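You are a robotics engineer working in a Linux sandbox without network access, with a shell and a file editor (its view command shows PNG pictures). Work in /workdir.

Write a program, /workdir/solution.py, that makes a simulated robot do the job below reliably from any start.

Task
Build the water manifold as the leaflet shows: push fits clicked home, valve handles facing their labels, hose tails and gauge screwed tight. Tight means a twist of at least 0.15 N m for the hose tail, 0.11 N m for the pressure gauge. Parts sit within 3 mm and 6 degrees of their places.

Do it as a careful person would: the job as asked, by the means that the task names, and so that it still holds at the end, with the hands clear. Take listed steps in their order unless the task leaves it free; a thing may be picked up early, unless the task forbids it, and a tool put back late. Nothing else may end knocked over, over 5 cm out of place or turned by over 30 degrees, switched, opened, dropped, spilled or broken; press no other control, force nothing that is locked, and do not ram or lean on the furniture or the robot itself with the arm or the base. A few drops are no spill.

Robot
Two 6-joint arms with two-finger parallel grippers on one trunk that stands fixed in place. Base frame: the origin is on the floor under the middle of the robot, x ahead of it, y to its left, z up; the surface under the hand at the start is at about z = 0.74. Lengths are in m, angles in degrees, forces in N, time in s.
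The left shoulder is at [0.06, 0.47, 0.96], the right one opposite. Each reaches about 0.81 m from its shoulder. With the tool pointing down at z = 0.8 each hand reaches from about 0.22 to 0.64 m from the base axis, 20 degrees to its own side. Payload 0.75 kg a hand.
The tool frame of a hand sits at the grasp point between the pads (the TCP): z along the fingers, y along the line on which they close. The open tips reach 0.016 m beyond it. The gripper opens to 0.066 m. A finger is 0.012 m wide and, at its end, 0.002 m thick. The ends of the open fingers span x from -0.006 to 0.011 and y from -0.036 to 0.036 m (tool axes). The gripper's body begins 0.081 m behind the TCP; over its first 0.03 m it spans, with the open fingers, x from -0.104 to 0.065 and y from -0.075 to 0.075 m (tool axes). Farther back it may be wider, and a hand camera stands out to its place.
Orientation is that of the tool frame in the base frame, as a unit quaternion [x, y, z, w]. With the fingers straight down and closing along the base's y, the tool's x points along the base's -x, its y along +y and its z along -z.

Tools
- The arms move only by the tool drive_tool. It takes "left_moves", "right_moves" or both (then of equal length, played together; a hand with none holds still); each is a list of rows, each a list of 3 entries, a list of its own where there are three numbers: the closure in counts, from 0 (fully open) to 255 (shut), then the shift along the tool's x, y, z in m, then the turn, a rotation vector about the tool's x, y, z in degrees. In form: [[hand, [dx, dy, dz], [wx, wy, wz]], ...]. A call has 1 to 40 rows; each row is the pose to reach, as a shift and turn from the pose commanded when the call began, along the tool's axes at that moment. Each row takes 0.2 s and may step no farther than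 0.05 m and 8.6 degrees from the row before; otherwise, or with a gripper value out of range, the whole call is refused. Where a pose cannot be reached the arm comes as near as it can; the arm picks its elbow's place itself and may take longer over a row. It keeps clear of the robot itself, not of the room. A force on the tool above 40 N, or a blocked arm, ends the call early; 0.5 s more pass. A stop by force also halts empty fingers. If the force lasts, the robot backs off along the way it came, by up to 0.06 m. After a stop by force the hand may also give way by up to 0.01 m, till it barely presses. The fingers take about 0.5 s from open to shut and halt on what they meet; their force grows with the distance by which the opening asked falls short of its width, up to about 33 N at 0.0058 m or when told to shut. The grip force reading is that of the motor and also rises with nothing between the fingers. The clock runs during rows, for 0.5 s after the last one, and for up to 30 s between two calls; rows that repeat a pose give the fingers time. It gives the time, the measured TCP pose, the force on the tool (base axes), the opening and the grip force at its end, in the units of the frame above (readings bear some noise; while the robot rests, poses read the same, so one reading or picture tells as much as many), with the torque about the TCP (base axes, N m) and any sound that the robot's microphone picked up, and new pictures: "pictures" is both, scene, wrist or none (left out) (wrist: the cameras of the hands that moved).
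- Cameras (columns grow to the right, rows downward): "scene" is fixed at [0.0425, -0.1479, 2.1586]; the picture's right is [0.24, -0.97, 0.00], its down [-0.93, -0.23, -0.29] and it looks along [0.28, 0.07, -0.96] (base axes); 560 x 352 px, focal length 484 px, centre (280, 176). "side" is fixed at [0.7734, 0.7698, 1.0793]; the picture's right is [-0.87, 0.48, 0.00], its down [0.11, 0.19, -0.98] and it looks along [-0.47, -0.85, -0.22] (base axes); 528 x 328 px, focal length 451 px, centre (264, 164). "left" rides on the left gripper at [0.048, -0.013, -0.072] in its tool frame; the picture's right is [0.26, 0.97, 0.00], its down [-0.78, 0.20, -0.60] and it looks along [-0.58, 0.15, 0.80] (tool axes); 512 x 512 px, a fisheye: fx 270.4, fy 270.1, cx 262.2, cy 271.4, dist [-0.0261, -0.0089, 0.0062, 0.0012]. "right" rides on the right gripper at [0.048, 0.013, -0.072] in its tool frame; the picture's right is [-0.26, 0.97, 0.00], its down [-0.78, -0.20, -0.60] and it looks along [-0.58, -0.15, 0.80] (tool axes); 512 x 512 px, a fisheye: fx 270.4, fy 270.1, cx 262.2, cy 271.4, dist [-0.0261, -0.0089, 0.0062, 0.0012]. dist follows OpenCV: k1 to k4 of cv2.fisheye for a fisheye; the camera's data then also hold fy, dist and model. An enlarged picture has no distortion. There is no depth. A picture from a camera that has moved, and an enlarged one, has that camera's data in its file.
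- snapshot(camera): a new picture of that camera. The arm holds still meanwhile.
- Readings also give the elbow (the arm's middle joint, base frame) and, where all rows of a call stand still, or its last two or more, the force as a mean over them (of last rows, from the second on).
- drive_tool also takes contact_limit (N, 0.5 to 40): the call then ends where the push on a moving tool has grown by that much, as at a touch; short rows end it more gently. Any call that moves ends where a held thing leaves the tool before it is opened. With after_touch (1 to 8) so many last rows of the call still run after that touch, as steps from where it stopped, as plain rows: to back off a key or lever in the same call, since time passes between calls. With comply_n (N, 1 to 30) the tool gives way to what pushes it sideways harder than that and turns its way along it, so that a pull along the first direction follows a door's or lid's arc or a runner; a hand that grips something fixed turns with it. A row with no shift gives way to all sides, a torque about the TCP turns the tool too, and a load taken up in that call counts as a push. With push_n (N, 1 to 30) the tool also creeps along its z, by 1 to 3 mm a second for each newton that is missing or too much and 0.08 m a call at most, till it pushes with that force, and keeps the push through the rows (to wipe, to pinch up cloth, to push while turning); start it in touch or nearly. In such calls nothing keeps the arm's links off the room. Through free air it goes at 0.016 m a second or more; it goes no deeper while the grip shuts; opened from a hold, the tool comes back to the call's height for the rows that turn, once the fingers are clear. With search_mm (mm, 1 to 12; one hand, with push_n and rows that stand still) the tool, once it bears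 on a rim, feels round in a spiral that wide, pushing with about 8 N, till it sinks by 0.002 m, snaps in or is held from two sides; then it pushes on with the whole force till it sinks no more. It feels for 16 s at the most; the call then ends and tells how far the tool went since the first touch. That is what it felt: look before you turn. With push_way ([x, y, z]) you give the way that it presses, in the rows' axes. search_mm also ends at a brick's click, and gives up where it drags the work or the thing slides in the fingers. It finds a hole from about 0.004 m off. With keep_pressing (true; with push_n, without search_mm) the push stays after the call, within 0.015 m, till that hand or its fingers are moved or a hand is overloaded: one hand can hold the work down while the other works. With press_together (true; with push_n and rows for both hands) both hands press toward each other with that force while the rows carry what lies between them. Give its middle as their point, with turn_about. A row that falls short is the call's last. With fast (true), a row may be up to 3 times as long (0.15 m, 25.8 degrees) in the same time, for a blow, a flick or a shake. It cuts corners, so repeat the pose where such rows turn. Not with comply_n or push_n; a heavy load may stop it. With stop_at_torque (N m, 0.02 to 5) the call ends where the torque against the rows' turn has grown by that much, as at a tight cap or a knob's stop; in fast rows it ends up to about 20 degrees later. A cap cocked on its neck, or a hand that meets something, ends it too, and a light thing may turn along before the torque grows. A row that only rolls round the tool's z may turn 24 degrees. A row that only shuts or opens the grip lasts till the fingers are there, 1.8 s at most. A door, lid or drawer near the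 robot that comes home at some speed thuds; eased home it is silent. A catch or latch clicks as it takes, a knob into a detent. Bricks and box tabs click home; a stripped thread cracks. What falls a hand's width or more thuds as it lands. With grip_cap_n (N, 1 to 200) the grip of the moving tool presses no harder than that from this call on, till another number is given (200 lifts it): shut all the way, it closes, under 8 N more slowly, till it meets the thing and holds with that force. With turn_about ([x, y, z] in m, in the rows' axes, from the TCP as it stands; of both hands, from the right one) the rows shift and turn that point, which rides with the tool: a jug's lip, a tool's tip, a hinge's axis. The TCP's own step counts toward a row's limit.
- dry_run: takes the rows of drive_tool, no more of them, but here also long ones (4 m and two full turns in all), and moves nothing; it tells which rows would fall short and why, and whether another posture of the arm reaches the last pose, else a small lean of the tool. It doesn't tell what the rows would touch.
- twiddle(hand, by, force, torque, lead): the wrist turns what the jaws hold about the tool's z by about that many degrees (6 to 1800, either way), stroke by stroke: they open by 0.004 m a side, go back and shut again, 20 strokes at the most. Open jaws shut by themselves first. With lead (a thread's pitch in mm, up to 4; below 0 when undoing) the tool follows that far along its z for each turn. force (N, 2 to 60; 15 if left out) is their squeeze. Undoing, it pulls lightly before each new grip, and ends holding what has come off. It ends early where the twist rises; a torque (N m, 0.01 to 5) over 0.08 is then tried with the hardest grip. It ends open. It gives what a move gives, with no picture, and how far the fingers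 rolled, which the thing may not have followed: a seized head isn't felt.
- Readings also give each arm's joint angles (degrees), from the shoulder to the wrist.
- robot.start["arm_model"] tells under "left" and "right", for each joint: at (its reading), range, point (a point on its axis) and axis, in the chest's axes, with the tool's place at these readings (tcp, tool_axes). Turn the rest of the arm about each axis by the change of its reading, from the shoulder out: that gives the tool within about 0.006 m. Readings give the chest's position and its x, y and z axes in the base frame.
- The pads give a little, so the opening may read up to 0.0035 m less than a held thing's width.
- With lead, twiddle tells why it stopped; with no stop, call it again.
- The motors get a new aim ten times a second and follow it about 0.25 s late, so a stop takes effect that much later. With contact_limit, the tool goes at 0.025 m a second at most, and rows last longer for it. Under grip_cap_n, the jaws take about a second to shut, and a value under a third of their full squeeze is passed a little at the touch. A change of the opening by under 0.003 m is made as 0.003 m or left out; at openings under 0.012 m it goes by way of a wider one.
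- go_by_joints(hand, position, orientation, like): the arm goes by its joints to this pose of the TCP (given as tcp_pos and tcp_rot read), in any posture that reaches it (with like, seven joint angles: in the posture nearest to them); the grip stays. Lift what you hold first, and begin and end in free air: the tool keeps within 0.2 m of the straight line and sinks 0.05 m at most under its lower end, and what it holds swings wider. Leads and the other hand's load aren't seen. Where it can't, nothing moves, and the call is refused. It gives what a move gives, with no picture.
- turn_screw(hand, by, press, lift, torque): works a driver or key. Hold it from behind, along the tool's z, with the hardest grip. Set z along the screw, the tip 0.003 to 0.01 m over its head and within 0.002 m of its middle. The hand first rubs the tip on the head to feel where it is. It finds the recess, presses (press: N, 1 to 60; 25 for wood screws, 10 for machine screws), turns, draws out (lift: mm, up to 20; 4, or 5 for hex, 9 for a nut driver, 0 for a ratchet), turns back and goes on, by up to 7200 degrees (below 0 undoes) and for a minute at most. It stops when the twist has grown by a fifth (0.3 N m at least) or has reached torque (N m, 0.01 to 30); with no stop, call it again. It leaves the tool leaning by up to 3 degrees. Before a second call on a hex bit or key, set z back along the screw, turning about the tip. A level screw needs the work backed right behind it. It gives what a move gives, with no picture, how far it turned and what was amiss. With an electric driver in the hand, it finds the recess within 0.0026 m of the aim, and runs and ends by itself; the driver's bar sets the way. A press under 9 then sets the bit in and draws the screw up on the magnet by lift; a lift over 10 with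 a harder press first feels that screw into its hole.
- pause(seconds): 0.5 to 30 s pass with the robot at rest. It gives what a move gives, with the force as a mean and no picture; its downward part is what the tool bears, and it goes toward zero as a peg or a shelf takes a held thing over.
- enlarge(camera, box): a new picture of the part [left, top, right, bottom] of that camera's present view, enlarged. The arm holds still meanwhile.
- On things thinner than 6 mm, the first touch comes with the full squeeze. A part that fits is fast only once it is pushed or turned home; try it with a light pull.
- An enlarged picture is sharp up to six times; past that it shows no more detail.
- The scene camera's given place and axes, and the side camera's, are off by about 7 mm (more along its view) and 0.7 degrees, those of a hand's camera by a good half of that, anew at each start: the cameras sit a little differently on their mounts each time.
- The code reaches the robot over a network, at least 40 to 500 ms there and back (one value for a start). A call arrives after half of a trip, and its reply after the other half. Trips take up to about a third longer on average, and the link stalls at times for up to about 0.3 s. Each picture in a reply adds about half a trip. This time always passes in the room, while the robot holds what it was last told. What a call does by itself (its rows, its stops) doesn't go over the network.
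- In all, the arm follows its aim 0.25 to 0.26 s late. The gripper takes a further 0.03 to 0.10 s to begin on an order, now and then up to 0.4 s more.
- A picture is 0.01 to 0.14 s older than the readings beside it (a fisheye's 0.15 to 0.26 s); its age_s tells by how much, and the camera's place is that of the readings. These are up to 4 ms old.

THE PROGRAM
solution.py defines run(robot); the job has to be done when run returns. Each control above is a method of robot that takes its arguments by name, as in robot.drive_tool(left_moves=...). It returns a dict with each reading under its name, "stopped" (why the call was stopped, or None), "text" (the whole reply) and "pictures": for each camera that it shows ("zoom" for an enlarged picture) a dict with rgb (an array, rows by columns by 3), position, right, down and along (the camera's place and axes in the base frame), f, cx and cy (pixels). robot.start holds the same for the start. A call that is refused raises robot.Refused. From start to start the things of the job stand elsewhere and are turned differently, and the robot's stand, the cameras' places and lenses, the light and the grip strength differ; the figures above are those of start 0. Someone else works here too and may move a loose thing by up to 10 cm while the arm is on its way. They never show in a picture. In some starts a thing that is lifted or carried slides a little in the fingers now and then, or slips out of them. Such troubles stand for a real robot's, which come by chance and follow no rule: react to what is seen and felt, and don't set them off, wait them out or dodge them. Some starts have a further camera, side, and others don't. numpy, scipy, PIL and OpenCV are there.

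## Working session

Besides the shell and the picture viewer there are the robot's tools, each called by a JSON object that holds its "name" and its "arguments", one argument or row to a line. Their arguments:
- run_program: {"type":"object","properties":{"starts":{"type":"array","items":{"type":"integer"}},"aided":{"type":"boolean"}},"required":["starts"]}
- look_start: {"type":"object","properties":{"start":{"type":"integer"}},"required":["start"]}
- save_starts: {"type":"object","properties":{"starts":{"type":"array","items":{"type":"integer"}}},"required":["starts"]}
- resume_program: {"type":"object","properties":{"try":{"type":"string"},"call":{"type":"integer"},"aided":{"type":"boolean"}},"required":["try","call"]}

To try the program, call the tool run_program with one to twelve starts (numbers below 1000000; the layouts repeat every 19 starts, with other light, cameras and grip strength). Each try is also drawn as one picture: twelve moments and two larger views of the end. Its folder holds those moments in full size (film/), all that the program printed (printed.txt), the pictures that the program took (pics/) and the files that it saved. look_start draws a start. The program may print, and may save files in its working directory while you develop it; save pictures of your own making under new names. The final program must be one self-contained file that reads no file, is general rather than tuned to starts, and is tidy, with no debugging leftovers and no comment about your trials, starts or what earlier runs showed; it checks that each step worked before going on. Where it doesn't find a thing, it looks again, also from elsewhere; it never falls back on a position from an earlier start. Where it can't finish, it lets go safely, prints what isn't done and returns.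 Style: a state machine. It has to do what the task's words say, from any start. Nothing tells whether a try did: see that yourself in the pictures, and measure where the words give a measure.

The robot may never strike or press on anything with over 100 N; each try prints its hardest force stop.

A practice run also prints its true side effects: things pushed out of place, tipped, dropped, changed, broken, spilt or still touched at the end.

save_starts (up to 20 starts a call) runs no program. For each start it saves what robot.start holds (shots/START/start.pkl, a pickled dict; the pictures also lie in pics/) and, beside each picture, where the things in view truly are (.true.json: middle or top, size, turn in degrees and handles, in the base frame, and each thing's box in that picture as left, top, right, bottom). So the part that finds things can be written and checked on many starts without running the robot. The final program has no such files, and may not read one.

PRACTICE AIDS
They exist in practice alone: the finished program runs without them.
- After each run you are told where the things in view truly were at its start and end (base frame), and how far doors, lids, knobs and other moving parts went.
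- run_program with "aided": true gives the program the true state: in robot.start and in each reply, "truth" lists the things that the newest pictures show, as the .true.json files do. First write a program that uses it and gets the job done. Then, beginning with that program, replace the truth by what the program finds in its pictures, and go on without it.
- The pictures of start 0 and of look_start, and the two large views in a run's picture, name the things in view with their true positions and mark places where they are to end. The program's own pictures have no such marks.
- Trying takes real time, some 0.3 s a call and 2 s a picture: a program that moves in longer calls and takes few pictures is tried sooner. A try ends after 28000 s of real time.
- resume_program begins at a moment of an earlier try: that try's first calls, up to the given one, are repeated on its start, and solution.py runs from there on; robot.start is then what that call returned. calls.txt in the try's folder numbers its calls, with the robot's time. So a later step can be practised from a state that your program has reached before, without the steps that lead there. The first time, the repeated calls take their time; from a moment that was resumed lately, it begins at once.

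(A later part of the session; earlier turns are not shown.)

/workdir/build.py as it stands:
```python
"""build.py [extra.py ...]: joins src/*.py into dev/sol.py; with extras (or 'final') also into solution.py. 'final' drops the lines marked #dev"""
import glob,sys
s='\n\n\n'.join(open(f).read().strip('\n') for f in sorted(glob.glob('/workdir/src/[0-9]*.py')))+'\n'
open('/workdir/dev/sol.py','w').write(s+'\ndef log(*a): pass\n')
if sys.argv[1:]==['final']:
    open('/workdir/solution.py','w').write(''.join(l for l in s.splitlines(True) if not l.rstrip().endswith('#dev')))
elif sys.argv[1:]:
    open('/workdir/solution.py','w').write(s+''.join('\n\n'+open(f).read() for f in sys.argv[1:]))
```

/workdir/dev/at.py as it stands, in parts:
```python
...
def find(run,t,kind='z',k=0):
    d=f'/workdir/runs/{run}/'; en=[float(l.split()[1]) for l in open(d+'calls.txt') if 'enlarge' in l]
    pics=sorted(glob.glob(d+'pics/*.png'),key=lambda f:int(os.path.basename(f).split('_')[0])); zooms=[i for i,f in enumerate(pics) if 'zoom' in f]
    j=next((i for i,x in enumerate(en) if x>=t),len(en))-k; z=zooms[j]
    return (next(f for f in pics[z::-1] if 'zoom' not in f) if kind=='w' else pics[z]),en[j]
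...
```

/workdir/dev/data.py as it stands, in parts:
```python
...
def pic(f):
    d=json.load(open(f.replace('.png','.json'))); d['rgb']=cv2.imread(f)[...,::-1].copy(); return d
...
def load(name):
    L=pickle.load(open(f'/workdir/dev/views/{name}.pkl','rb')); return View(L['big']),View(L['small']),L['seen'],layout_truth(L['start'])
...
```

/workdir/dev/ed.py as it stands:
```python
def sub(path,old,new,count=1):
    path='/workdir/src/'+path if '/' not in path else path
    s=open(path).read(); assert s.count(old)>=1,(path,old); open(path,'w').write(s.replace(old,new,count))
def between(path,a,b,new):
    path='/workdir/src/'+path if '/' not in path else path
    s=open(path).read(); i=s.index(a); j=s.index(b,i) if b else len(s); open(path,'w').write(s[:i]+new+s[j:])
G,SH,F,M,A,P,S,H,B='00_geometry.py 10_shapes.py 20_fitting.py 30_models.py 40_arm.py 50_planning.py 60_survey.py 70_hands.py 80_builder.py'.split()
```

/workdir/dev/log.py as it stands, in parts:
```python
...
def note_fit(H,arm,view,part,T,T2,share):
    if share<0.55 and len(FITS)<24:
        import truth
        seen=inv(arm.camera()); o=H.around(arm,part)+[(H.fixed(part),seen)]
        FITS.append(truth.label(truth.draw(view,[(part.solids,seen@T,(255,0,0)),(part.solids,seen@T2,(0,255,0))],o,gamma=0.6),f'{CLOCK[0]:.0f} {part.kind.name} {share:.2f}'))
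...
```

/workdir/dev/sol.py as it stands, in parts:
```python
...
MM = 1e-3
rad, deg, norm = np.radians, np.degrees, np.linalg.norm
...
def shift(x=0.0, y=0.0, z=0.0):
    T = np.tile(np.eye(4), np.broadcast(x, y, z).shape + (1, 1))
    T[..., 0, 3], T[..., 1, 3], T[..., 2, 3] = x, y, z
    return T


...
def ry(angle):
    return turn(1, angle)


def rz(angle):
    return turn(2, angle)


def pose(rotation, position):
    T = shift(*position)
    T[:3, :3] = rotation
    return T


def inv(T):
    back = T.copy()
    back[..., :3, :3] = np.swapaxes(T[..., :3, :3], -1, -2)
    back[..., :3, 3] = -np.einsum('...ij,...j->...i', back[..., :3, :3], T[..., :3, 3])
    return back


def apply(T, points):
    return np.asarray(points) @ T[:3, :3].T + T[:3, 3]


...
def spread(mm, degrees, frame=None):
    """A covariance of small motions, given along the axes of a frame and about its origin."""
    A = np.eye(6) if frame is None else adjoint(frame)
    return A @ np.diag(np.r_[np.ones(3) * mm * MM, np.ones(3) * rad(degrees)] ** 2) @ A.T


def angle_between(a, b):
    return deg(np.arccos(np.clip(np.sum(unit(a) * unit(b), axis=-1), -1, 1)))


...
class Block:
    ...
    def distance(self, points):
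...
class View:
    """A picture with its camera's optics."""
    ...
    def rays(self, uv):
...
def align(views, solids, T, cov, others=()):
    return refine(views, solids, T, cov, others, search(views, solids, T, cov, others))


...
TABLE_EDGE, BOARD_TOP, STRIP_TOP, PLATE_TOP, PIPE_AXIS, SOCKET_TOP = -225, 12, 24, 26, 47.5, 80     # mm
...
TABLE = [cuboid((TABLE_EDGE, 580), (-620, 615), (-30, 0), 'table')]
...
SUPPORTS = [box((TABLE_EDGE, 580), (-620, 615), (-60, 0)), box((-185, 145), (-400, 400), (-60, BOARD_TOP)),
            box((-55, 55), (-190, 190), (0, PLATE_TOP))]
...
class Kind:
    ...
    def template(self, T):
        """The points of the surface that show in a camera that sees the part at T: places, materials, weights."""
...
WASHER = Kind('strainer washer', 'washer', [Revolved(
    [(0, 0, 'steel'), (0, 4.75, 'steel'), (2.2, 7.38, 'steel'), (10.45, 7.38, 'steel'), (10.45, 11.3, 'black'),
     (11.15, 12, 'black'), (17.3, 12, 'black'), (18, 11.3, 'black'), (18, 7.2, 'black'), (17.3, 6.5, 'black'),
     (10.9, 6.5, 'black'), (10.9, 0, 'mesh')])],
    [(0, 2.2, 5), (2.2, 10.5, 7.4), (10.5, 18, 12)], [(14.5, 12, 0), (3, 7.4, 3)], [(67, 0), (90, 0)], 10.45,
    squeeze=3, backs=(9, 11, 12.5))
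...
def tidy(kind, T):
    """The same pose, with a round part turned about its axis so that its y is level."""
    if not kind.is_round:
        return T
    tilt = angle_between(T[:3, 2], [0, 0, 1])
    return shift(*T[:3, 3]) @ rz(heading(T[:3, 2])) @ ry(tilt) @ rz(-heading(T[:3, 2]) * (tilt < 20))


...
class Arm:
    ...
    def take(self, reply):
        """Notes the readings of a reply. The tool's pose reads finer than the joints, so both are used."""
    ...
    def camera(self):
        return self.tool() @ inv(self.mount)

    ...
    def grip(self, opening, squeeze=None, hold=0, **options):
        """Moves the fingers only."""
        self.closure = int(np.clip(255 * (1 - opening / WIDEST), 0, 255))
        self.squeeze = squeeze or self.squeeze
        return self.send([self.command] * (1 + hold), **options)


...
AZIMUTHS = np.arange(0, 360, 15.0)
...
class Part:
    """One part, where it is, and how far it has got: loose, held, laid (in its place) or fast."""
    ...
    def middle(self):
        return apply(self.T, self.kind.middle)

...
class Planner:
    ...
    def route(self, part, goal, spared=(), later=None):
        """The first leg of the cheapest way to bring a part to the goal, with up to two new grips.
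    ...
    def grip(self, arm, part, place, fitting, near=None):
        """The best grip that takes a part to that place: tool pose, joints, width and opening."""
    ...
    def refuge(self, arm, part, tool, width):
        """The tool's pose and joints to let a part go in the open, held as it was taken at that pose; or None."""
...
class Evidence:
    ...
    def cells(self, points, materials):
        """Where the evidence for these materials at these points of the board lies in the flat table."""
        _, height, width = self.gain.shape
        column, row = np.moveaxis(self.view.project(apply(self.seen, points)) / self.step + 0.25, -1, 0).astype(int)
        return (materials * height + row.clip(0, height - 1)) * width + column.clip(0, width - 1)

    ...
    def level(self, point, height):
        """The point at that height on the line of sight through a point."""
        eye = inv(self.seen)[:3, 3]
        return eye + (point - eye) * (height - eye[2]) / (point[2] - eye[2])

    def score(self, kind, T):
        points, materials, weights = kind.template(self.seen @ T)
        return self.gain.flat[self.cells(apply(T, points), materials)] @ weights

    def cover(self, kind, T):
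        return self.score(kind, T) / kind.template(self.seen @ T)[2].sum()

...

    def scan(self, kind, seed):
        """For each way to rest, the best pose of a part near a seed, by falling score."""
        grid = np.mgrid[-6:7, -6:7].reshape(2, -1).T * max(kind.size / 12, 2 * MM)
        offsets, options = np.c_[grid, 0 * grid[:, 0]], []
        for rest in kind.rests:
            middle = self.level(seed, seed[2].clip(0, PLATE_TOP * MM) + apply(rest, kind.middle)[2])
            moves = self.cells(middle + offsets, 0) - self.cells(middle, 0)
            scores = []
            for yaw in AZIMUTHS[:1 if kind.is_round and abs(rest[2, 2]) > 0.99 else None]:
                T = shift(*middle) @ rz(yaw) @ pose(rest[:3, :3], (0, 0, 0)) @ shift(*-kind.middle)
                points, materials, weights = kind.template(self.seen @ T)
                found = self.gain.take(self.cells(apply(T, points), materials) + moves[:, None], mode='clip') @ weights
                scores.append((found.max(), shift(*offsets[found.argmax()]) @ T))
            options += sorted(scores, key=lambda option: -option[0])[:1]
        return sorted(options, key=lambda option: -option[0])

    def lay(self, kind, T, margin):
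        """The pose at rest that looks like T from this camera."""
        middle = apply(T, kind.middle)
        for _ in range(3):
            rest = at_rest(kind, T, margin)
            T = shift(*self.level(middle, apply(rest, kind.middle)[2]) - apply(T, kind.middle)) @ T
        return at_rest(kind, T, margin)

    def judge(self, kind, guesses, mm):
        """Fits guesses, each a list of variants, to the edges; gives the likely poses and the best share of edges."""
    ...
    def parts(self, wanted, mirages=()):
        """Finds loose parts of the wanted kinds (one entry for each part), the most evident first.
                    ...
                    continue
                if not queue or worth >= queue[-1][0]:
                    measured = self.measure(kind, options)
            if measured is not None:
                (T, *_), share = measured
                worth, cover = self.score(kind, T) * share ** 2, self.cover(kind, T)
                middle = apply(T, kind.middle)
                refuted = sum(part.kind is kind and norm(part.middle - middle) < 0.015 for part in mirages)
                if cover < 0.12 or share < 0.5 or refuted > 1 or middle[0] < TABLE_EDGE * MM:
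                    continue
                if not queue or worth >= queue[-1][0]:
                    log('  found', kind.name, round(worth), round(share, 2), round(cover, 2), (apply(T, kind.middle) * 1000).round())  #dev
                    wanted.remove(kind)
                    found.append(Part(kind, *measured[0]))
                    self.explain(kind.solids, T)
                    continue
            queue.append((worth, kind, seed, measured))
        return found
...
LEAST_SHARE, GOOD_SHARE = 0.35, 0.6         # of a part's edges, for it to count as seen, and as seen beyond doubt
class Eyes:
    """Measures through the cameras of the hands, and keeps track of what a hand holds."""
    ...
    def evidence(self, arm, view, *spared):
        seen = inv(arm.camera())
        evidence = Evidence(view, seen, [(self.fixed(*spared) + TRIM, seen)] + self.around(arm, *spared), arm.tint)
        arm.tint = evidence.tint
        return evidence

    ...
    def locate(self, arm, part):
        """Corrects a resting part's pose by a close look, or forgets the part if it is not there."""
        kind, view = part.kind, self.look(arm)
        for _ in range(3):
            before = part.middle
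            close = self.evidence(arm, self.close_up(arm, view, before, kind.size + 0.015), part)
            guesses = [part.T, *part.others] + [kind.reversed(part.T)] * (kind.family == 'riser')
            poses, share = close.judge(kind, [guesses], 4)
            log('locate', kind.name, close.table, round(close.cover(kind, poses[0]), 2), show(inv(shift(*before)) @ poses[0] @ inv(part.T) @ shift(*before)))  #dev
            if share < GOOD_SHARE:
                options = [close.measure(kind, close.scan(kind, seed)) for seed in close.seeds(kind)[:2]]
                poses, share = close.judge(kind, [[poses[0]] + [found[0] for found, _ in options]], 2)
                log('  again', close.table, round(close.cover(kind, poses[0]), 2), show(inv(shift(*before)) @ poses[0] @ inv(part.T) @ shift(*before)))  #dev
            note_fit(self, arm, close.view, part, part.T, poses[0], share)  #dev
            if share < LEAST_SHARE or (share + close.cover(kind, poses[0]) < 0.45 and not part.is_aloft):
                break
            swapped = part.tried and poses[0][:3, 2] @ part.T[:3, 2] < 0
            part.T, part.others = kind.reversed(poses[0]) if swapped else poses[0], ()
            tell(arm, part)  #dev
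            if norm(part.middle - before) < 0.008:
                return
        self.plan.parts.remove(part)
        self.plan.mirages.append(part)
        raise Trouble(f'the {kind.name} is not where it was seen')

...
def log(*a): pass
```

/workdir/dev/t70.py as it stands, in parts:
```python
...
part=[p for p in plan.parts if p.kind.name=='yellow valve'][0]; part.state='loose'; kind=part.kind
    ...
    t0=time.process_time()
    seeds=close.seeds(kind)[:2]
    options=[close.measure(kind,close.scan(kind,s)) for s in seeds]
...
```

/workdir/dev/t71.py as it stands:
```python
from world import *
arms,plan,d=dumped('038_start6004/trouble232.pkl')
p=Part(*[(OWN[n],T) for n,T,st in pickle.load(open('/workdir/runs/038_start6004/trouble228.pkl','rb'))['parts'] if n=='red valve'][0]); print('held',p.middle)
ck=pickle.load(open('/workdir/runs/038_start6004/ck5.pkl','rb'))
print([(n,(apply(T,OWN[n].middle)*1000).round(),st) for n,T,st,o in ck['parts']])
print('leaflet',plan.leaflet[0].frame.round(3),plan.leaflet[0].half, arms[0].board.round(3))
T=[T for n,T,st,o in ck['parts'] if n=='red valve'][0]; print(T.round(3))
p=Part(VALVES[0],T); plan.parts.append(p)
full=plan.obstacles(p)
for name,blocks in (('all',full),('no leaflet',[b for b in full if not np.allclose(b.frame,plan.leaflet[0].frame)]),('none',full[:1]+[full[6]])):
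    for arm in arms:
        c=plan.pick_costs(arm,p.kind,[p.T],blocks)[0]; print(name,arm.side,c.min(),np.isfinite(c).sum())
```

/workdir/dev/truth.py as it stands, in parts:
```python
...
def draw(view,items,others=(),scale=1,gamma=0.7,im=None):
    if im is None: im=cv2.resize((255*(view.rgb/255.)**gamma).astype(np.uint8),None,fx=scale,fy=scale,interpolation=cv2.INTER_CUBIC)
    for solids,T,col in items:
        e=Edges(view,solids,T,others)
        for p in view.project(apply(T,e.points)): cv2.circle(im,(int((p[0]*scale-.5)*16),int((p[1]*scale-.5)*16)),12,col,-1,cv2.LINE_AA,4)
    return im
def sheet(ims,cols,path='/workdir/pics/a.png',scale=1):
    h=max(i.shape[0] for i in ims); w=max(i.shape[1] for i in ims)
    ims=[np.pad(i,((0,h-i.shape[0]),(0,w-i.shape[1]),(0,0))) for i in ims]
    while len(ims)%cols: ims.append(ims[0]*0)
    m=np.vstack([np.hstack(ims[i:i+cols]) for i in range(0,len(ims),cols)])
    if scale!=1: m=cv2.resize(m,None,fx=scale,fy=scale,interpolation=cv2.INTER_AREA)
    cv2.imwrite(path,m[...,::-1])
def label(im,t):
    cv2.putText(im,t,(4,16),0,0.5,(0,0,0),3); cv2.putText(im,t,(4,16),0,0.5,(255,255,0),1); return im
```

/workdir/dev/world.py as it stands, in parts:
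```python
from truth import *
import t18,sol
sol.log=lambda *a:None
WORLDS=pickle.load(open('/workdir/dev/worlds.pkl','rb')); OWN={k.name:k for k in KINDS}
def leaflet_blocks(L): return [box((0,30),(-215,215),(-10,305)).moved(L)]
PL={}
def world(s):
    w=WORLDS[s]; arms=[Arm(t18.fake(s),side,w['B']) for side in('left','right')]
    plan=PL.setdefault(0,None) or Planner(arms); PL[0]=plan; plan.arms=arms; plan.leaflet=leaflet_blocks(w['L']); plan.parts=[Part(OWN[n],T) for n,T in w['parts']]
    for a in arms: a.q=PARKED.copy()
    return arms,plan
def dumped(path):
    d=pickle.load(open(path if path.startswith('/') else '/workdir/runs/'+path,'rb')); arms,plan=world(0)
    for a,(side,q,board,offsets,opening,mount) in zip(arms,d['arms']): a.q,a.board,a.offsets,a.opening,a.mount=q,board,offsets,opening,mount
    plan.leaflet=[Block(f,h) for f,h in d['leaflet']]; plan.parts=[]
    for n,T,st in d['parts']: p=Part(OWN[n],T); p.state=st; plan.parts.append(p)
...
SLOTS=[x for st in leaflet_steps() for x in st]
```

```bash
cd /workdir; PYTHONPATH=dev python - <<'EOF'
from ed import *
between(S,"    def scan(self, kind, seed):","    def lay(self","""    def sweep(self, kind, middle, rest):
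        \"\"\"The best score and pose of a part that is tilted like the rest, with its middle near that point.\"\"\"
        grid = np.mgrid[-6:7, -6:7].reshape(2, -1).T * max(kind.size / 12, 2 * MM)
        offsets, scores = np.c_[grid, 0 * grid[:, 0]], []
        moves = self.cells(middle + offsets, 0) - self.cells(middle, 0)
        for yaw in AZIMUTHS[:1 if kind.is_round and abs(rest[2, 2]) > 0.99 else None]:
            T = shift(*middle) @ rz(yaw) @ pose(rest[:3, :3], (0, 0, 0)) @ shift(*-kind.middle)
            points, materials, weights = kind.template(self.seen @ T)
            found = self.gain.take(self.cells(apply(T, points), materials) + moves[:, None], mode='clip') @ weights
            scores.append((found.max(), shift(*offsets[found.argmax()]) @ T))
        return max(scores, key=lambda option: option[0])

    def scan(self, kind, seed):
        \"\"\"For each way to rest, the best pose of a part near a seed, by falling score.\"\"\"
        floor = seed[2].clip(0, PLATE_TOP * MM)
        options = [self.sweep(kind, self.level(seed, floor + apply(rest, kind.middle)[2]), rest) for rest in kind.rests]
        return sorted(options, key=lambda option: -option[0])

    def leaning(self, kind, middle):
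        \"\"\"The pose of a part near that point that may lean on something at any angle, and its share of edges.\"\"\"
        options = [self.sweep(kind, middle, ry(tilt) @ rz(roll)) for tilt in (25, 50, 70, 110, 130, 155)
                   for roll in range(0, 360, 360 if kind.is_round else 45)]
        doubt, fits = spread(4, 12, shift(*kind.middle)), []
        for _, T in sorted(options, key=lambda option: -option[0])[:6]:
            for _ in range(4):
                fit = align([self.view], kind.solids, self.seen @ T, doubt, self.bodies)
                T = tidy(kind, inv(self.seen) @ fit.T)
                fits.append((T, fit.share * (norm(apply(T, kind.middle) - middle) < 0.025)))
        return max(fits, key=lambda fit: fit[1])

""")
sub(S,"""                if cover < 0.12 or share < 0.5 or refuted > 1 or middle[0] < TABLE_EDGE * MM:
""","""                if cover < 0.12 or share < 0.5 or refuted > 1 or TABLE[0].gap(middle) > 0:
""") if 0 else None
sub(S,"""                if cover < 0.12 or share < 0.5 or refuted > 1 or middle[0] < TABLE_EDGE * MM:
""","""                if cover < 0.12 or share < 0.5 or refuted > 1 or SUPPORTS[0].distance(middle[None] * [1, 1, 0]) > 0:
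""")
sub(H,"""            note_fit(self, arm, close.view, part, part.T, poses[0], share)  #dev
""","""            if share < GOOD_SHARE - 0.08 and kind is not WASHER and not part.is_aloft:
                T, better = close.leaning(kind, before)
                log('  leaning', round(better, 2), round(close.cover(kind, T), 2), (apply(T, kind.middle) * 1000).round(), angle_between(T[:3, 2], [0, 0, 1]).round())  #dev
                if better > max(GOOD_SHARE, share + 0.15):
                    poses, share = [T], better
            note_fit(self, arm, close.view, part, part.T, poses[0], share)  #dev
""")
EOF
python build.py; python - <<'EOF'
s=open('/workdir/dev/t70.py').read()
a=s.index("    seeds=close"); 
s=s[:a]+'''    for m in ([35,205,42],[32,197,56],[33,201,43]):
        T,sh=close.leaning(kind,np.array(m)*MM)
        print(t,round(sh,2),round(close.cover(kind,T),2),(apply(T,kind.middle)*1000).round(),'tilt',angle_between(T[:3,2],[0,0,1]).round(),round(time.process_time()-t0,1))
print(SUPPORTS[0].distance(np.array([[0,0,0.],[-0.23,0,0],[1.1,0,0],[0,.6,0]])))
'''
open('/workdir/dev/t71.py','w').write(s)
EOF
cd dev; OMP_NUM_THREADS=1 timeout 560 python t71.py
```

```text
450.6 0.7 0.43 [ 33. 209.  48.] tilt 31.0 2.4
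450.6 0.7 0.43 [ 33. 209.  48.] tilt 31.0 4.6
450.6 0.71 0.49 [ 33. 209.  49.] tilt 31.0 6.8
482.9 0.69 0.6 [ 32. 208.  47.] tilt 28.0 2.2
482.9 0.71 0.58 [ 32. 209.  48.] tilt 27.0 4.4
482.9 0.69 0.59 [ 32. 208.  47.] tilt 28.0 6.4
505.4 0.73 0.6 [ 32. 209.  48.] tilt 28.0 1.7
505.4 0.79 0.61 [ 32. 209.  49.] tilt 30.0 3.7
505.4 0.74 0.61 [ 32. 209.  48.] tilt 28.0 5.7
517.4 0.87 0.36 [ 32. 208.  48.] tilt 29.0 1.9
517.4 0.88 0.35 [ 32. 208.  48.] tilt 29.0 3.7
517.4 0.87 0.35 [ 32. 208.  48.] tilt 29.0 5.4
558.2 0.81 0.59 [ 32. 207.  46.] tilt 31.0 1.6
558.2 0.85 0.54 [ 33. 210.  49.] tilt 29.0 3.0
558.2 0.8 0.55 [ 32. 208.  47.] tilt 30.0 4.7
565 0.57 0.37 [ 43. 189.  56.] tilt 95.0 1.7
565 0.6 0.4 [ 44. 181.  57.] tilt 92.0 2.7
565 0.64 0.35 [ 37. 182.  50.] tilt 163.0 3.8
570.8 0.71 0.55 [ 32. 208.  49.] tilt 29.0 1.8
570.8 0.71 0.56 [ 32. 208.  49.] tilt 29.0 3.4
570.8 0.71 0.55 [ 32. 208.  49.] tilt 29.0 5.5
590.9 0.81 0.56 [ 32. 209.  49.] tilt 30.0 1.8
590.9 0.8 0.55 [ 32. 209.  48.] tilt 30.0 3.5
590.9 0.81 0.56 [ 31. 209.  49.] tilt 30.0 5.2
621.8 0.84 0.59 [ 44. 202.  40.] tilt 64.0 1.6
621.8 0.83 0.59 [ 44. 202.  40.] tilt 64.0 3.3
621.8 0.83 0.59 [ 44. 202.  40.] tilt 64.0 5.4
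[0.   0.01 0.52 0.  ]
```

```bash
cd /workdir; PYTHONPATH=dev python - <<'EOF'
from ed import *
sub(S,"""                if cover < 0.12 or share < 0.5 or refuted > 1 or SUPPORTS[0].distance(middle[None] * [1, 1, 0]) > 0:
""","""                off_table = SUPPORTS[0].distance(middle[None] * [1, 1, 0])[0] > MM
                if cover < 0.12 or share < 0.5 or refuted > 1 or off_table:
""")
EOF
python build.py; for r in runs/03[0-9]_start*; do [ -f $r/log.txt ] && grep -B1 -E "^ *[0-9.]+ +again" $r/log.txt | grep -A1 "locate" | grep -v washer | grep -A1 locate | sed -E 's/np.float64\(([^)]*)\)/\1/g; s/ +/ /g' | grep -v "^--" | paste - - | sed "s|^|${r#runs/} |" | cut -c1-260; done | grep -v start6010 | head -70
```

```text
031_start17  204.6 locate gauge adaptor [(-0.93, 0.05)] -0.99 [-3.1 3.9 -0.2] [ 0.5 -0.1 -1.5]	 204.6 again [(0.37, 0.3), (-0.92, 0.06)] 0.08 [ 30.1 -55.2 -12.1] [ 0.1 9.8 -165.2]
032_start3041  55.7 locate hose tail [(1.1, 0.6)] 0.5 [-0.3 0.5 0.7] [-1.2 2.1 -0.4]	 55.7 again [(1.09, 0.59)] 0.5 [-0.4 0.5 0.8] [-1.3 2.3 -0.3]
032_start3041  79.1 locate hose tail [(0.93, 0.55)] 0.37 [2.2 0.1 0.5] [ 0.6 13.8 -2.7]	 79.1 again [(0.93, 0.56)] 0.37 [2.2 0.3 0.6] [ 0.8 13.8 -2.6]
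032_start3041 1292.2 locate hose tail [(1.04, 0.41)] 0.63 [ 0.5 -0.1 -1. ] [ 2. -4.2 1.5]	1292.2 again [(1.06, 0.42), (1.06, 0.47), (1.04, 0.48)] 0.64 [ 0.6 -0.1 -1.2] [ 3. -6.3 1.9]
032_start3045  762.5 locate hose tail [(-0.98, 0.09)] -1.08 [2.4 0.2 0.1] [-0.5 -0.5 1.6]	 762.5 again [(1.02, 0.75), (-1.03, 0.08)] 0.29 [-15.9 -28.7 -7.7] [-11.6 -23.5 32.1]
032_start3045  766.8 locate hose tail [(1.03, 0.5)] 0.53 [0.5 0.1 0.1] [-0.4 -2.7 2.4]	 766.8 again [(1.03, 0.5)] 0.53 [0.5 0.1 0.1] [-0.4 -2.9 2.5]
032_start3045 1229.6 locate pressure gauge [(0.83, 0.36)] 0.46 [3.3 5.8 0.8] [-5.3 -2.7 0.1]	1229.6 again [(0.97, 0.47), (0.13, 0.24)] 0.5 [ 3.9 6. -0. ] [-8. -4.1 0.1]
032_start3046  771.1 locate hose tail [(1.21, 0.56)] 0.65 [ 1.3 -1. -0.7] [-0. 0.1 0.2]	 771.1 again [(1.26, 0.6)] 0.66 [ 1.2 -1.1 -1.2] [ 0.3 -0.8 0.6]
032_start3046 1010.6 locate hose tail [(1.1, 0.57)] 0.53 [ 1.5 -1.4 1.1] [-0.2 -0.4 -0.3]	1010.6 again [(1.09, 0.57), (0.81, 0.27)] 0.52 [ 1.5 -1.3 1.2] [-0.2 -0.4 -0.3]
032_start3048 1036.2 locate hose tail [(0.62, 0.58)] 0.04 [0.4 0.3 1.5] [-0.7 0. 0.1]	1036.2 again [(0.62, 0.57), (0.28, 0.22), (0.27, 0.23)] 0.04 [0.4 0.3 1.6] [-0.7 0. 0.2]
032_start3048 1323.0 locate hose tail [(0.58, 0.48)] 0.1 [ 1.9 -1.2 1.8] [-3.8 -3.2 0.1]	1323.0 again [(0.6, 0.5)] 0.1 [ 2.6 -2.4 2.2] [-4.3 -3.7 -0.2]
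032_start3050  708.0 locate hose tail [(1.29, 0.57), (0.99, 0.29)] 0.72 [-0.4 -0. -0.6] [-1.1 0.9 5.2]	 708.0 again [(1.29, 0.65), (1.26, 0.55)] 0.66 [ 0.4 -0.3 2.1] [-0.1 0.1 4.5]
032_start3052  807.3 locate hose tail [(0.05, 0.43), (-0.04, 0.37), (-0.43, 0.36)] -0.38 [ 1.1 0.3 -0.3] [-3.3 1.5 0.1]	 807.3 again [(-0.02, 0.42), (-0.05, 0.32)] -0.44 [2.8 0.8 0. ] [-4.9 7.9 0.1]
032_start3052  824.4 locate hose tail [(1.22, 0.59), (0.91, 0.32)] 0.63 [-1.5 -2.1 -1.7] [-2.2 -0.2 4.5]	 824.4 again [(1.22, 0.59), (0.94, 0.33), (0.86, 0.23)] 0.63 [-1.5 -2.2 -2. ] [-2.3 -0.2 4.5]
032_start3052 1165.3 locate hose tail [(1.22, 0.57)] 0.66 [-0.1 -1.6 0.1] [0.2 0.4 3.5]	1165.3 again [(1.22, 0.56)] 0.66 [-0. -1.6 0.1] [0.1 0.4 3.5]
032_start3052 1172.6 locate hose tail [(1.15, 0.57)] 0.58 [ 2.6 -0.6 -0.5] [-0.8 -2.4 -0.3]	1172.6 again [(1.16, 0.58), (0.97, 0.5)] 0.58 [ 2.9 -0.6 -0.6] [-0.9 -2.6 -0.3]
032_start3052 1179.9 locate hose tail [(1.02, 0.51)] 0.52 [-1.9 0.9 0.7] [0.8 2.4 0.1]	1179.9 again [(1.06, 0.54), (0.95, 0.5)] 0.52 [-1.8 0.9 0.6] [0.8 2.3 0.2]
032_start3052 1187.7 locate hose tail [(1.13, 0.56)] 0.57 [ 0.5 -0.1 -0.2] [-0.2 -0.6 -0. ]	1187.7 again [(1.15, 0.57), (1.02, 0.52)] 0.58 [ 0.6 -0.1 -0.3] [-0.3 -0.7 -0. ]
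032_start3053  528.0 locate hose tail [(0.83, 0.55), (0.79, 0.58)] 0.27 [-0.1 -1.2 0.9] [ 0.6 -0. 0.3]	 528.0 again [(0.84, 0.55), (-0.24, 0.12)] 0.28 [-0.2 -1.5 1. ] [ 0.5 -0. 0.4]
032_start3053  558.3 locate hose tail [(0.85, 0.55)] 0.3 [-1.8 -7.6 1.3] [ 0.4 4.7 -13. ]	 558.3 again [(0.9, 0.6), (0.89, 0.61), (-0.2, 0.0)] 0.29 [-2.6 -7.5 1.4] [ 0.4 4.1 -13. ]
032_start3053  558.3 locate hose tail [(0.87, 0.59)] 0.28 [-0.2 0.1 -0. ] [0. 0.1 0. ]	 558.3 again [(0.88, 0.6), (0.71, 0.45), (0.13, 0.22)] 0.28 [-0.2 0.1 -0. ] [0. 0.1 0. ]
032_start3053 1181.1 locate hose tail [(1.18, 0.41)] 0.78 [-1.1 -1.4 1.1] [-0.4 -0.2 -3.9]	1181.1 again [(1.1, 0.35), (1.0, 0.34), (1.0, 0.3)] 0.75 [-1.5 -0.5 0.4] [-4.7 -2.4 -5.1]
032_start3057  616.3 locate hose tail [(1.06, 0.58)] 0.48 [ 1.6 -0.2 -0.3] [ 0.7 -0.4 -0.6]	 616.3 again [(1.07, 0.59), (0.77, 0.29)] 0.48 [ 1.7 -0.1 -0.6] [ 0.8 -0.4 -0.6]
033_start3053  531.1 locate hose tail [(0.85, 0.57), (0.81, 0.58)] 0.28 [-0. -1.3 1. ] [ 0.5 -0. 0.3]	 531.1 again [(0.85, 0.57), (-0.09, 0.14)] 0.29 [-0.1 -1.6 1.1] [ 0.5 -0. 0.3]
033_start3053  560.9 locate hose tail [(0.78, 0.51)] 0.27 [ 0.7 -1.4 1.6] [-0. 3.6 -1.7]	 560.9 again [(0.77, 0.51), (0.61, 0.41)] 0.26 [-0.1 -1.3 1.9] [ 0. 4.2 -1.8]
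033_start3053 1349.7 locate hose tail [(1.09, 0.35)] 0.74 [-3. 2. 0.4] [ 1.7 0.9 -4.2]	1349.7 again [(1.09, 0.35), (1.02, 0.33), (1.01, 0.29)] 0.74 [-3. 2. 0.5] [ 1.8 0.9 -4.2]
037_start3053 1327.9 locate hose tail [(1.12, 0.37)] 0.76 [-2.6 2.8 0.6] [ 1.7 0.9 -4.2]	1327.9 again [(1.15, 0.41), (1.13, 0.37), (1.0, 0.27)] 0.78 [-0.3 -2.3 2.9] [ 4.3 2.3 -3.3]
038_start6012 1167.9 locate hose tail [(0.93, 0.53)] 0.4 [ 0.7 0.5 -0.7] [-1.1 0. -0.3]	1167.9 again [(0.95, 0.54), (0.59, 0.29)] 0.41 [ 0.7 0.4 -1. ] [-1.2 0.1 -0.3]
038_start6012 1527.7 locate hose tail [(0.53, 0.52)] 0.02 [ 2.1 -2.4 1.9] [-3. -2.6 -0. ]	1527.7 again [(0.53, 0.51), (0.52, 0.52)] 0.02 [ 2.3 -2.7 2. ] [-3.2 -2.7 -0.1]
038_start6014  658.1 locate hose tail [(1.25, 0.55)] 0.69 [ 0.2 -0.3 1. ] [-2.6 1.9 0.9]	 658.1 again [(1.26, 0.56)] 0.69 [ 0.1 -0.5 1.2] [-2.6 1.9 0.9]
038_start6014 1311.4 locate hose tail [(1.06, 0.56), (0.76, 0.34)] 0.5 [ 0.2 -0.6 -0.7] [-2.4 0.2 0.9]	1311.4 again [(1.06, 0.56), (0.84, 0.35), (0.83, 0.48)] 0.5 [ 0.2 -0.5 -0.8] [-2.5 0.2 0.9]
038_start6016 1266.9 locate hose tail [(1.09, 0.52)] 0.57 [-1.2 0.3 -0.4] [ 0.6 1.9 -3.4]	1266.9 again [(1.09, 0.52), (1.0, 0.47)] 0.57 [-1.3 0.4 -0.4] [ 0.7 2.1 -3.3]
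```

```bash
cd /workdir; cat > dev/t72.py <<'EOF'
from world import *
from at import find
from data import pic
import time,truth,glob,re
cases=[('032_start3041',1292.2,'hose tail'),('032_start3045',766.8,'hose tail'),('032_start3045',1229.6,'pressure gauge'),('032_start3048',1323.0,'hose tail'),('032_start3052',807.3,'hose tail'),
('032_start3053',1181.1,'hose tail'),('033_start3053',560.9,'hose tail'),('033_start3053',1349.7,'hose tail'),('037_start3053',1327.9,'hose tail'),('038_start6012',1527.7,'hose tail'),('038_start6016',1266.9,'hose tail'),('031_start17',204.6,'gauge adaptor')]
ims=[]
for run,t,name in cases:
    arms,plan=world(0); d=f'/workdir/runs/{run}/'
    lines=open(d+'log.txt').read().splitlines()
    cks=[int(l.split()[2]) for l in lines if 'CHECKPOINT' in l and float(l.split()[0])<=t]
    if not cks: continue
    st=pickle.load(open(d+f'ck{cks[-1]}.pkl','rb')); plan.parts=[]
    for n,T,state,others in st['parts']: p=Part(OWN[n],T); p.state=state; plan.parts.append(p)
    for a,v in zip(arms,st['arms']): vars(a).update(v)
    CALLS=pickle.load(open(d+'calls.pkl','rb')); f,tt=find(run,t-0.01); view=View(pic(f))
    c=[c for c in CALLS if c[0]<=tt][-1]; arm=[a for a in arms if a.side==c[1]][0]; arm.q=c[3]; arm.opening=c[6]
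    eyes=Eyes(None,plan)
    ray=view.rays(view.size/2.); cam=arm.camera()
    part=min((p for p in plan.parts if p.kind.name==name),key=lambda p:angle_between(apply(inv(cam),p.middle),ray)); kind=part.kind
    close=eyes.evidence(arm,view,part)
    poses,share=close.judge(kind,[[part.T]],4)
    T,sh=close.leaning(kind,apply(poses[0],kind.middle))
    print(run,t,'plain',round(share,2),(apply(poses[0],kind.middle)*1000).round(),angle_between(poses[0][:3,2],[0,0,1]).round(),'leaning',round(sh,2),(apply(T,kind.middle)*1000).round(),angle_between(T[:3,2],[0,0,1]).round(),flush=True)
    ims.append(truth.label(truth.draw(view,[(kind.solids,close.seen@poses[0],(255,0,0)),(kind.solids,close.seen@T,(0,255,0))],close.bodies,gamma=0.6),f'{t} {share:.2f} {sh:.2f}'))
truth.sheet(ims,4,'/workdir/pics/a.png',0.55)
EOF
cd dev; OMP_NUM_THREADS=1 timeout 560 python t72.py
```

```text
032_start3041 1292.2 plain 0.0 [ 12. 127. 177.] 0.0 leaning 0.0 [ -3. 113. 177.] 25.0
032_start3045 766.8 plain 0.0 [ 12. 128. 177.] 0.0 leaning 0.0 [ -3. 113. 177.] 25.0
032_start3045 1229.6 plain 0.0 [  12. -128.  116.] 0.0 leaning 0.0 [  -2. -141.  116.] 25.0
032_start3048 1323.0 plain 0.0 [ 12. 128. 177.] 0.0 leaning 0.0 [ -3. 113. 177.] 25.0
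032_start3052 807.3 plain 0.0 [ 12. -43. 212.] 0.0 leaning 0.0 [ -3. -57. 212.] 25.0
032_start3053 1181.1 plain 0.0 [ 12. -43. 212.] 0.0 leaning 0.0 [ -3. -57. 212.] 25.0
033_start3053 560.9 plain 0.0 [184. 178.  15.] 112.0 leaning 0.0 [169. 163.  15.] 25.0Traceback (most recent call last):
  File "/workdir/dev/t72.py", line 16, in <module>
    CALLS=pickle.load(open(d+'calls.pkl','rb')); f,tt=find(run,t-0.01); view=View(pic(f))
                                                      ~~~~^^^^^^^^^^^^
  File "/workdir/dev/at.py", line 6, in find
    j=next((i for i,x in enumerate(en) if x>=t),len(en))-k; z=zooms[j]
                                                              ~~~~~^^^
IndexError: list index out of range
```

```bash
cd /workdir; for r in 032_start3041 033_start3053 038_start6012 038_start6010 037_start3053; do echo $r $(grep -c enlarge runs/$r/calls.txt) $(ls runs/$r/pics/*zoom*.png | wc -l) $(ls runs/$r/pics/*.png | wc -l); done; grep -n enlarge runs/038_start6012/calls.txt | tail -3; grep -E "1527.7" runs/038_start6012/log.txt | head -3; ls runs/038_start6012/pics | tail -4
```

```text
032_start3041 133 133 273
033_start3053 148 84 184
038_start6012 128 128 258
038_start6010 209 209 358
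037_start3053 116 31 83
984:984 2038.9 s enlarge
988:988 2044.7 s enlarge
992:992 2050.8 s enlarge
1527.7     look right refine 0.75 510 [-0.7  0.6  0. ] [ 0.   0.3 -0.1]
1527.7 locate hose tail [(0.53, 0.52)] 0.02 [ 2.1 -2.4  1.9] [-3.  -2.6 -0. ]
1527.7   again [(0.53, 0.51), (0.52, 0.52)] 0.02 [ 2.3 -2.7  2. ] [-3.2 -2.7 -0.1]
967_right.json
967_right.png
968_zoom.json
968_zoom.png
```

```bash
cd /workdir; python - <<'EOF'
s=open('dev/t72.py').read()
s=s.replace("ck{cks[-1]}.pkl","ck{min(cks[-1],8)}.pkl").replace("('033_start3053',1349.7,'hose tail'),('037_start3053',1327.9,'hose tail'),","").replace(",('031_start17',204.6,'gauge adaptor')","")
open('dev/t72.py','w').write(s)
EOF
cd dev; OMP_NUM_THREADS=1 timeout 560 python t72.py
```

```text
032_start3041 1292.2 plain 0.0 [-151.  -23.   27.] 114.0 leaning 0.0 [-166.  -38.   27.] 25.0
032_start3045 766.8 plain 0.17 [-173.  -85.   27.] 112.0 leaning 0.38 [-180. -101.   25.] 50.0
032_start3045 1229.6 plain 0.39 [  13. -279.   30.] 7.0 leaning 0.58 [  14. -289.   31.] 15.0
032_start3048 1323.0 plain 0.49 [-105. -302.   29.] 107.0 leaning 0.4 [-107. -299.   28.] 108.0
032_start3052 807.3 plain 0.42 [-179.  309.   35.] 1.0 leaning 0.55 [-182.  297.   31.] 5.0
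032_start3053 1181.1 plain 0.38 [181. 180.  16.] 110.0 leaning 0.43 [183. 175.  19.] 108.0Traceback (most recent call last):
  File "/workdir/dev/t72.py", line 13, in <module>
    st=pickle.load(open(d+f'ck{min(cks[-1],8)}.pkl','rb')); plan.parts=[]
                   ~~~~^^^^^^^^^^^^^^^^^^^^^^^^^^^^^^^^^^
FileNotFoundError: [Errno 2] No such file or directory: '/workdir/runs/033_start3053/ck8.pkl'
```

```bash
cd /workdir; cat > dev/t73.py <<'EOF'
from world import *
import time
for s in (0,3,7,12,15):
    arms,plan=world(s)
    for part in plan.parts[::2]:
        slot=[x for x in SLOTS if x.kind is part.kind][0]
        leg=plan.route(part,slot.target)
        if not leg.arm: print(s,part.kind.name,'no leg'); continue
        tool,q,width,opening=plan.grip(leg.arm,part,leg.place,leg.place is slot.target)
        part.state='held'; t0=time.process_time()
        r=plan.refuge(leg.arm,part,tool,width); part.state='loose'
        if r is None: print(s,part.kind.name,'none'); continue
        T=r[0]@inv(tool)@part.T
        c=apply(T,part.kind.corners)
        print(s,part.kind.name,(part.middle*1000).round(),'->',(apply(T,part.kind.middle)*1000).round(),'low',round(c[:,2].min()*1000,1),round(time.process_time()-t0,2))
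EOF
cd dev; OMP_NUM_THREADS=1 timeout 560 python t73.py
```

```text
0 red valve [113.  81.  32.] -> [-130.  -40.   36.] low 17.0 0.06
0 yellow valve [-114.  147.   32.] -> [-130.  -40.   36.] low 17.0 0.06
0 blue riser [-174.  213.   25.] -> [-130.  -40.   30.] low 17.0 0.04
0 hose tail [-155. -299.   27.] -> [-130.  -40.   32.] low 17.0 0.06
0 pressure gauge [ 176. -270.   18.] -> [-160. -120.   35.] low 17.0 0.06
0 hose tail [-138.   61.   27.] -> [-140.  -90.   32.] low 17.0 0.06
0 strainer washer [-116. -397.   21.] -> [-130.  -40.   26.] low 17.0 0.06
3 yellow valve [-87. 298.  31.] -> [-130.   50.   37.] low 17.0 0.03
3 red valve [-169.  276.   32.] -> [-130.   50.   36.] low 17.0 0.03
3 yellow riser [ 14. 374.  24.] -> [-130.   50.   30.] low 17.0 0.03
3 hose tail [-163.  -54.   27.] -> [-140.    0.   32.] low 17.0 0.09
3 hose tail [-193. -158.   22.] -> [-130.   50.   38.] low 17.0 0.04
3 hose tail [-191.  182.   23.] -> [-130.   50.   34.] low 17.0 0.06
3 strainer washer [-135. -321.   21.] -> [-130.   50.   26.] low 17.0 0.03
7 red valve [  8. 420.  20.] -> [-140.    0.   37.] low 17.0 0.03
7 yellow riser [-137.  369.   24.] -> [-140.    0.   30.] low 17.0 0.04
7 blue riser [-11. 297.  24.] -> [-140.    0.   30.] low 17.0 0.04
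7 hose tail [-143.  233.   27.] -> [-140.    0.   32.] low 17.0 0.06
7 hose tail [-164. -125.   27.] -> [-140.    0.   32.] low 17.0 0.03
7 pressure gauge [ 136. -318.   30.] -> [-140.    0.   35.] low 17.0 0.05
7 strainer washer [ -98. -163.   21.] -> [-140.    0.   26.] low 17.0 0.06
12 yellow riser [ 60. 458.  12.] -> [-130.   60.   30.] low 17.0 0.04
12 blue valve [125. 130.  31.] -> [-130.   60.   37.] low 17.0 0.05
12 blue riser [-132.  365.   24.] -> [-130.   60.   30.] low 17.0 0.05
12 gauge adaptor [ 128. -215.   29.] -> [-130.   60.   34.] low 17.0 0.06
12 hose tail [-187.  310.   21.] -> [-130.   60.   38.] low 17.0 0.06
12 strainer washer [-152. -320.   21.] -> [-130.   60.   26.] low 17.0 0.06
12 hose tail [-208.  -14.   15.] -> [-140.   20.   32.] low 17.0 0.05
15 yellow riser [113. 170.  25.] -> [-120.   70.   31.] low 17.0 0.03
15 yellow valve [-73. 393.  32.] -> [-50. 350.  37.] low 17.0 0.04
15 blue riser [-108.  177.   25.] -> [-120.   80.   30.] low 17.0 0.05
15 hose tail [111. 104.  27.] -> [-120.   70.   32.] low 17.0 0.07
15 hose tail [-125. -313.   27.] -> [-150. -280.   32.] low 17.0 0.06
15 gauge adaptor [ -55. -320.   34.] -> [-120.   70.   39.] low 17.0 0.03
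15 strainer washer [ -67. -228.   33.] -> [-120.  -70.   26.] low 17.0 0.03
```

```bash
cd /workdir; grep -nE '^.{121,}$' src/*.py | grep -v '#dev$' | awk -F: '{print $1":"$2": "length($0)-length($1)-length($2)-2}' ; grep -nE '^.{121,}$' src/*.py | grep -v '#dev$' | cut -d: -f3-
```

```text
src/30_models.py:135: 122
src/30_models.py:141: 127
src/30_models.py:159: 121
src/50_planning.py:134: 122
src/50_planning.py:335: 124
src/70_hands.py:374: 121
src/80_builder.py:24: 121
src/80_builder.py:240: 123
src/80_builder.py:299: 124
src/80_builder.py:351: 129
src/80_builder.py:379: 138
               (1.2, 16.65, 'pvc'), (18.3, 16.65, 'pvc'), (22.1, 19.45, 'pvc'), (44.2, 19.45, 'pvc'), (50.9, 12.9, 'pvc'),
                [(33, 19.5, 0), (58, 12.9, 0.8), (61, 12.9, 1.4), (9, 16.7, 0.8), (4, 16.7, 1.3)], [(90, 116), (90, -116)], 18,
          for k, tilt in enumerate((28, 46)) for azimuth in range(0, 360, 40)]      # a washer caught askew over its seat
            styles += [(kind.length / 2, kind.length / 2, 6, 90, roll, back) for roll in (90, -90) for back in kind.backs]
                worst = np.where(np.roll(smooth, (1 - k) * step, 1), np.maximum(worst, np.roll(cost, -k * step, 1)), np.inf)
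        Gives the angle reached, and the moment about the axis in the later steps (infinity if its rise stopped them)."""
        top = below.goal @ shift(z=below.kind.length) if below else shift(*np.array([SOCKET_X, socket, SOCKET_TOP]) * MM)
                later = [b.moved(s.goal) for s in self.slots[:self.slots.index(slot)] if not s.part for b in s.kind.blocks]
                hands.let_go(arm, opening, 'laid' if thread else 'fast', upright_to(arm.tool() @ hands.in_hand, slot.perch))
            arm, _ = self.hands.go_and_look(self.arms, part.middle, 25 * (slot.troubles % 3 - 1) * bool(slot.troubles), 50, 0.08)
        self.friction = self.hands.friction(self.stroke, max(self.stroke.angle, -thread.proof), steps=PROOF_STEPS, pace=thread.proof / 10)
```

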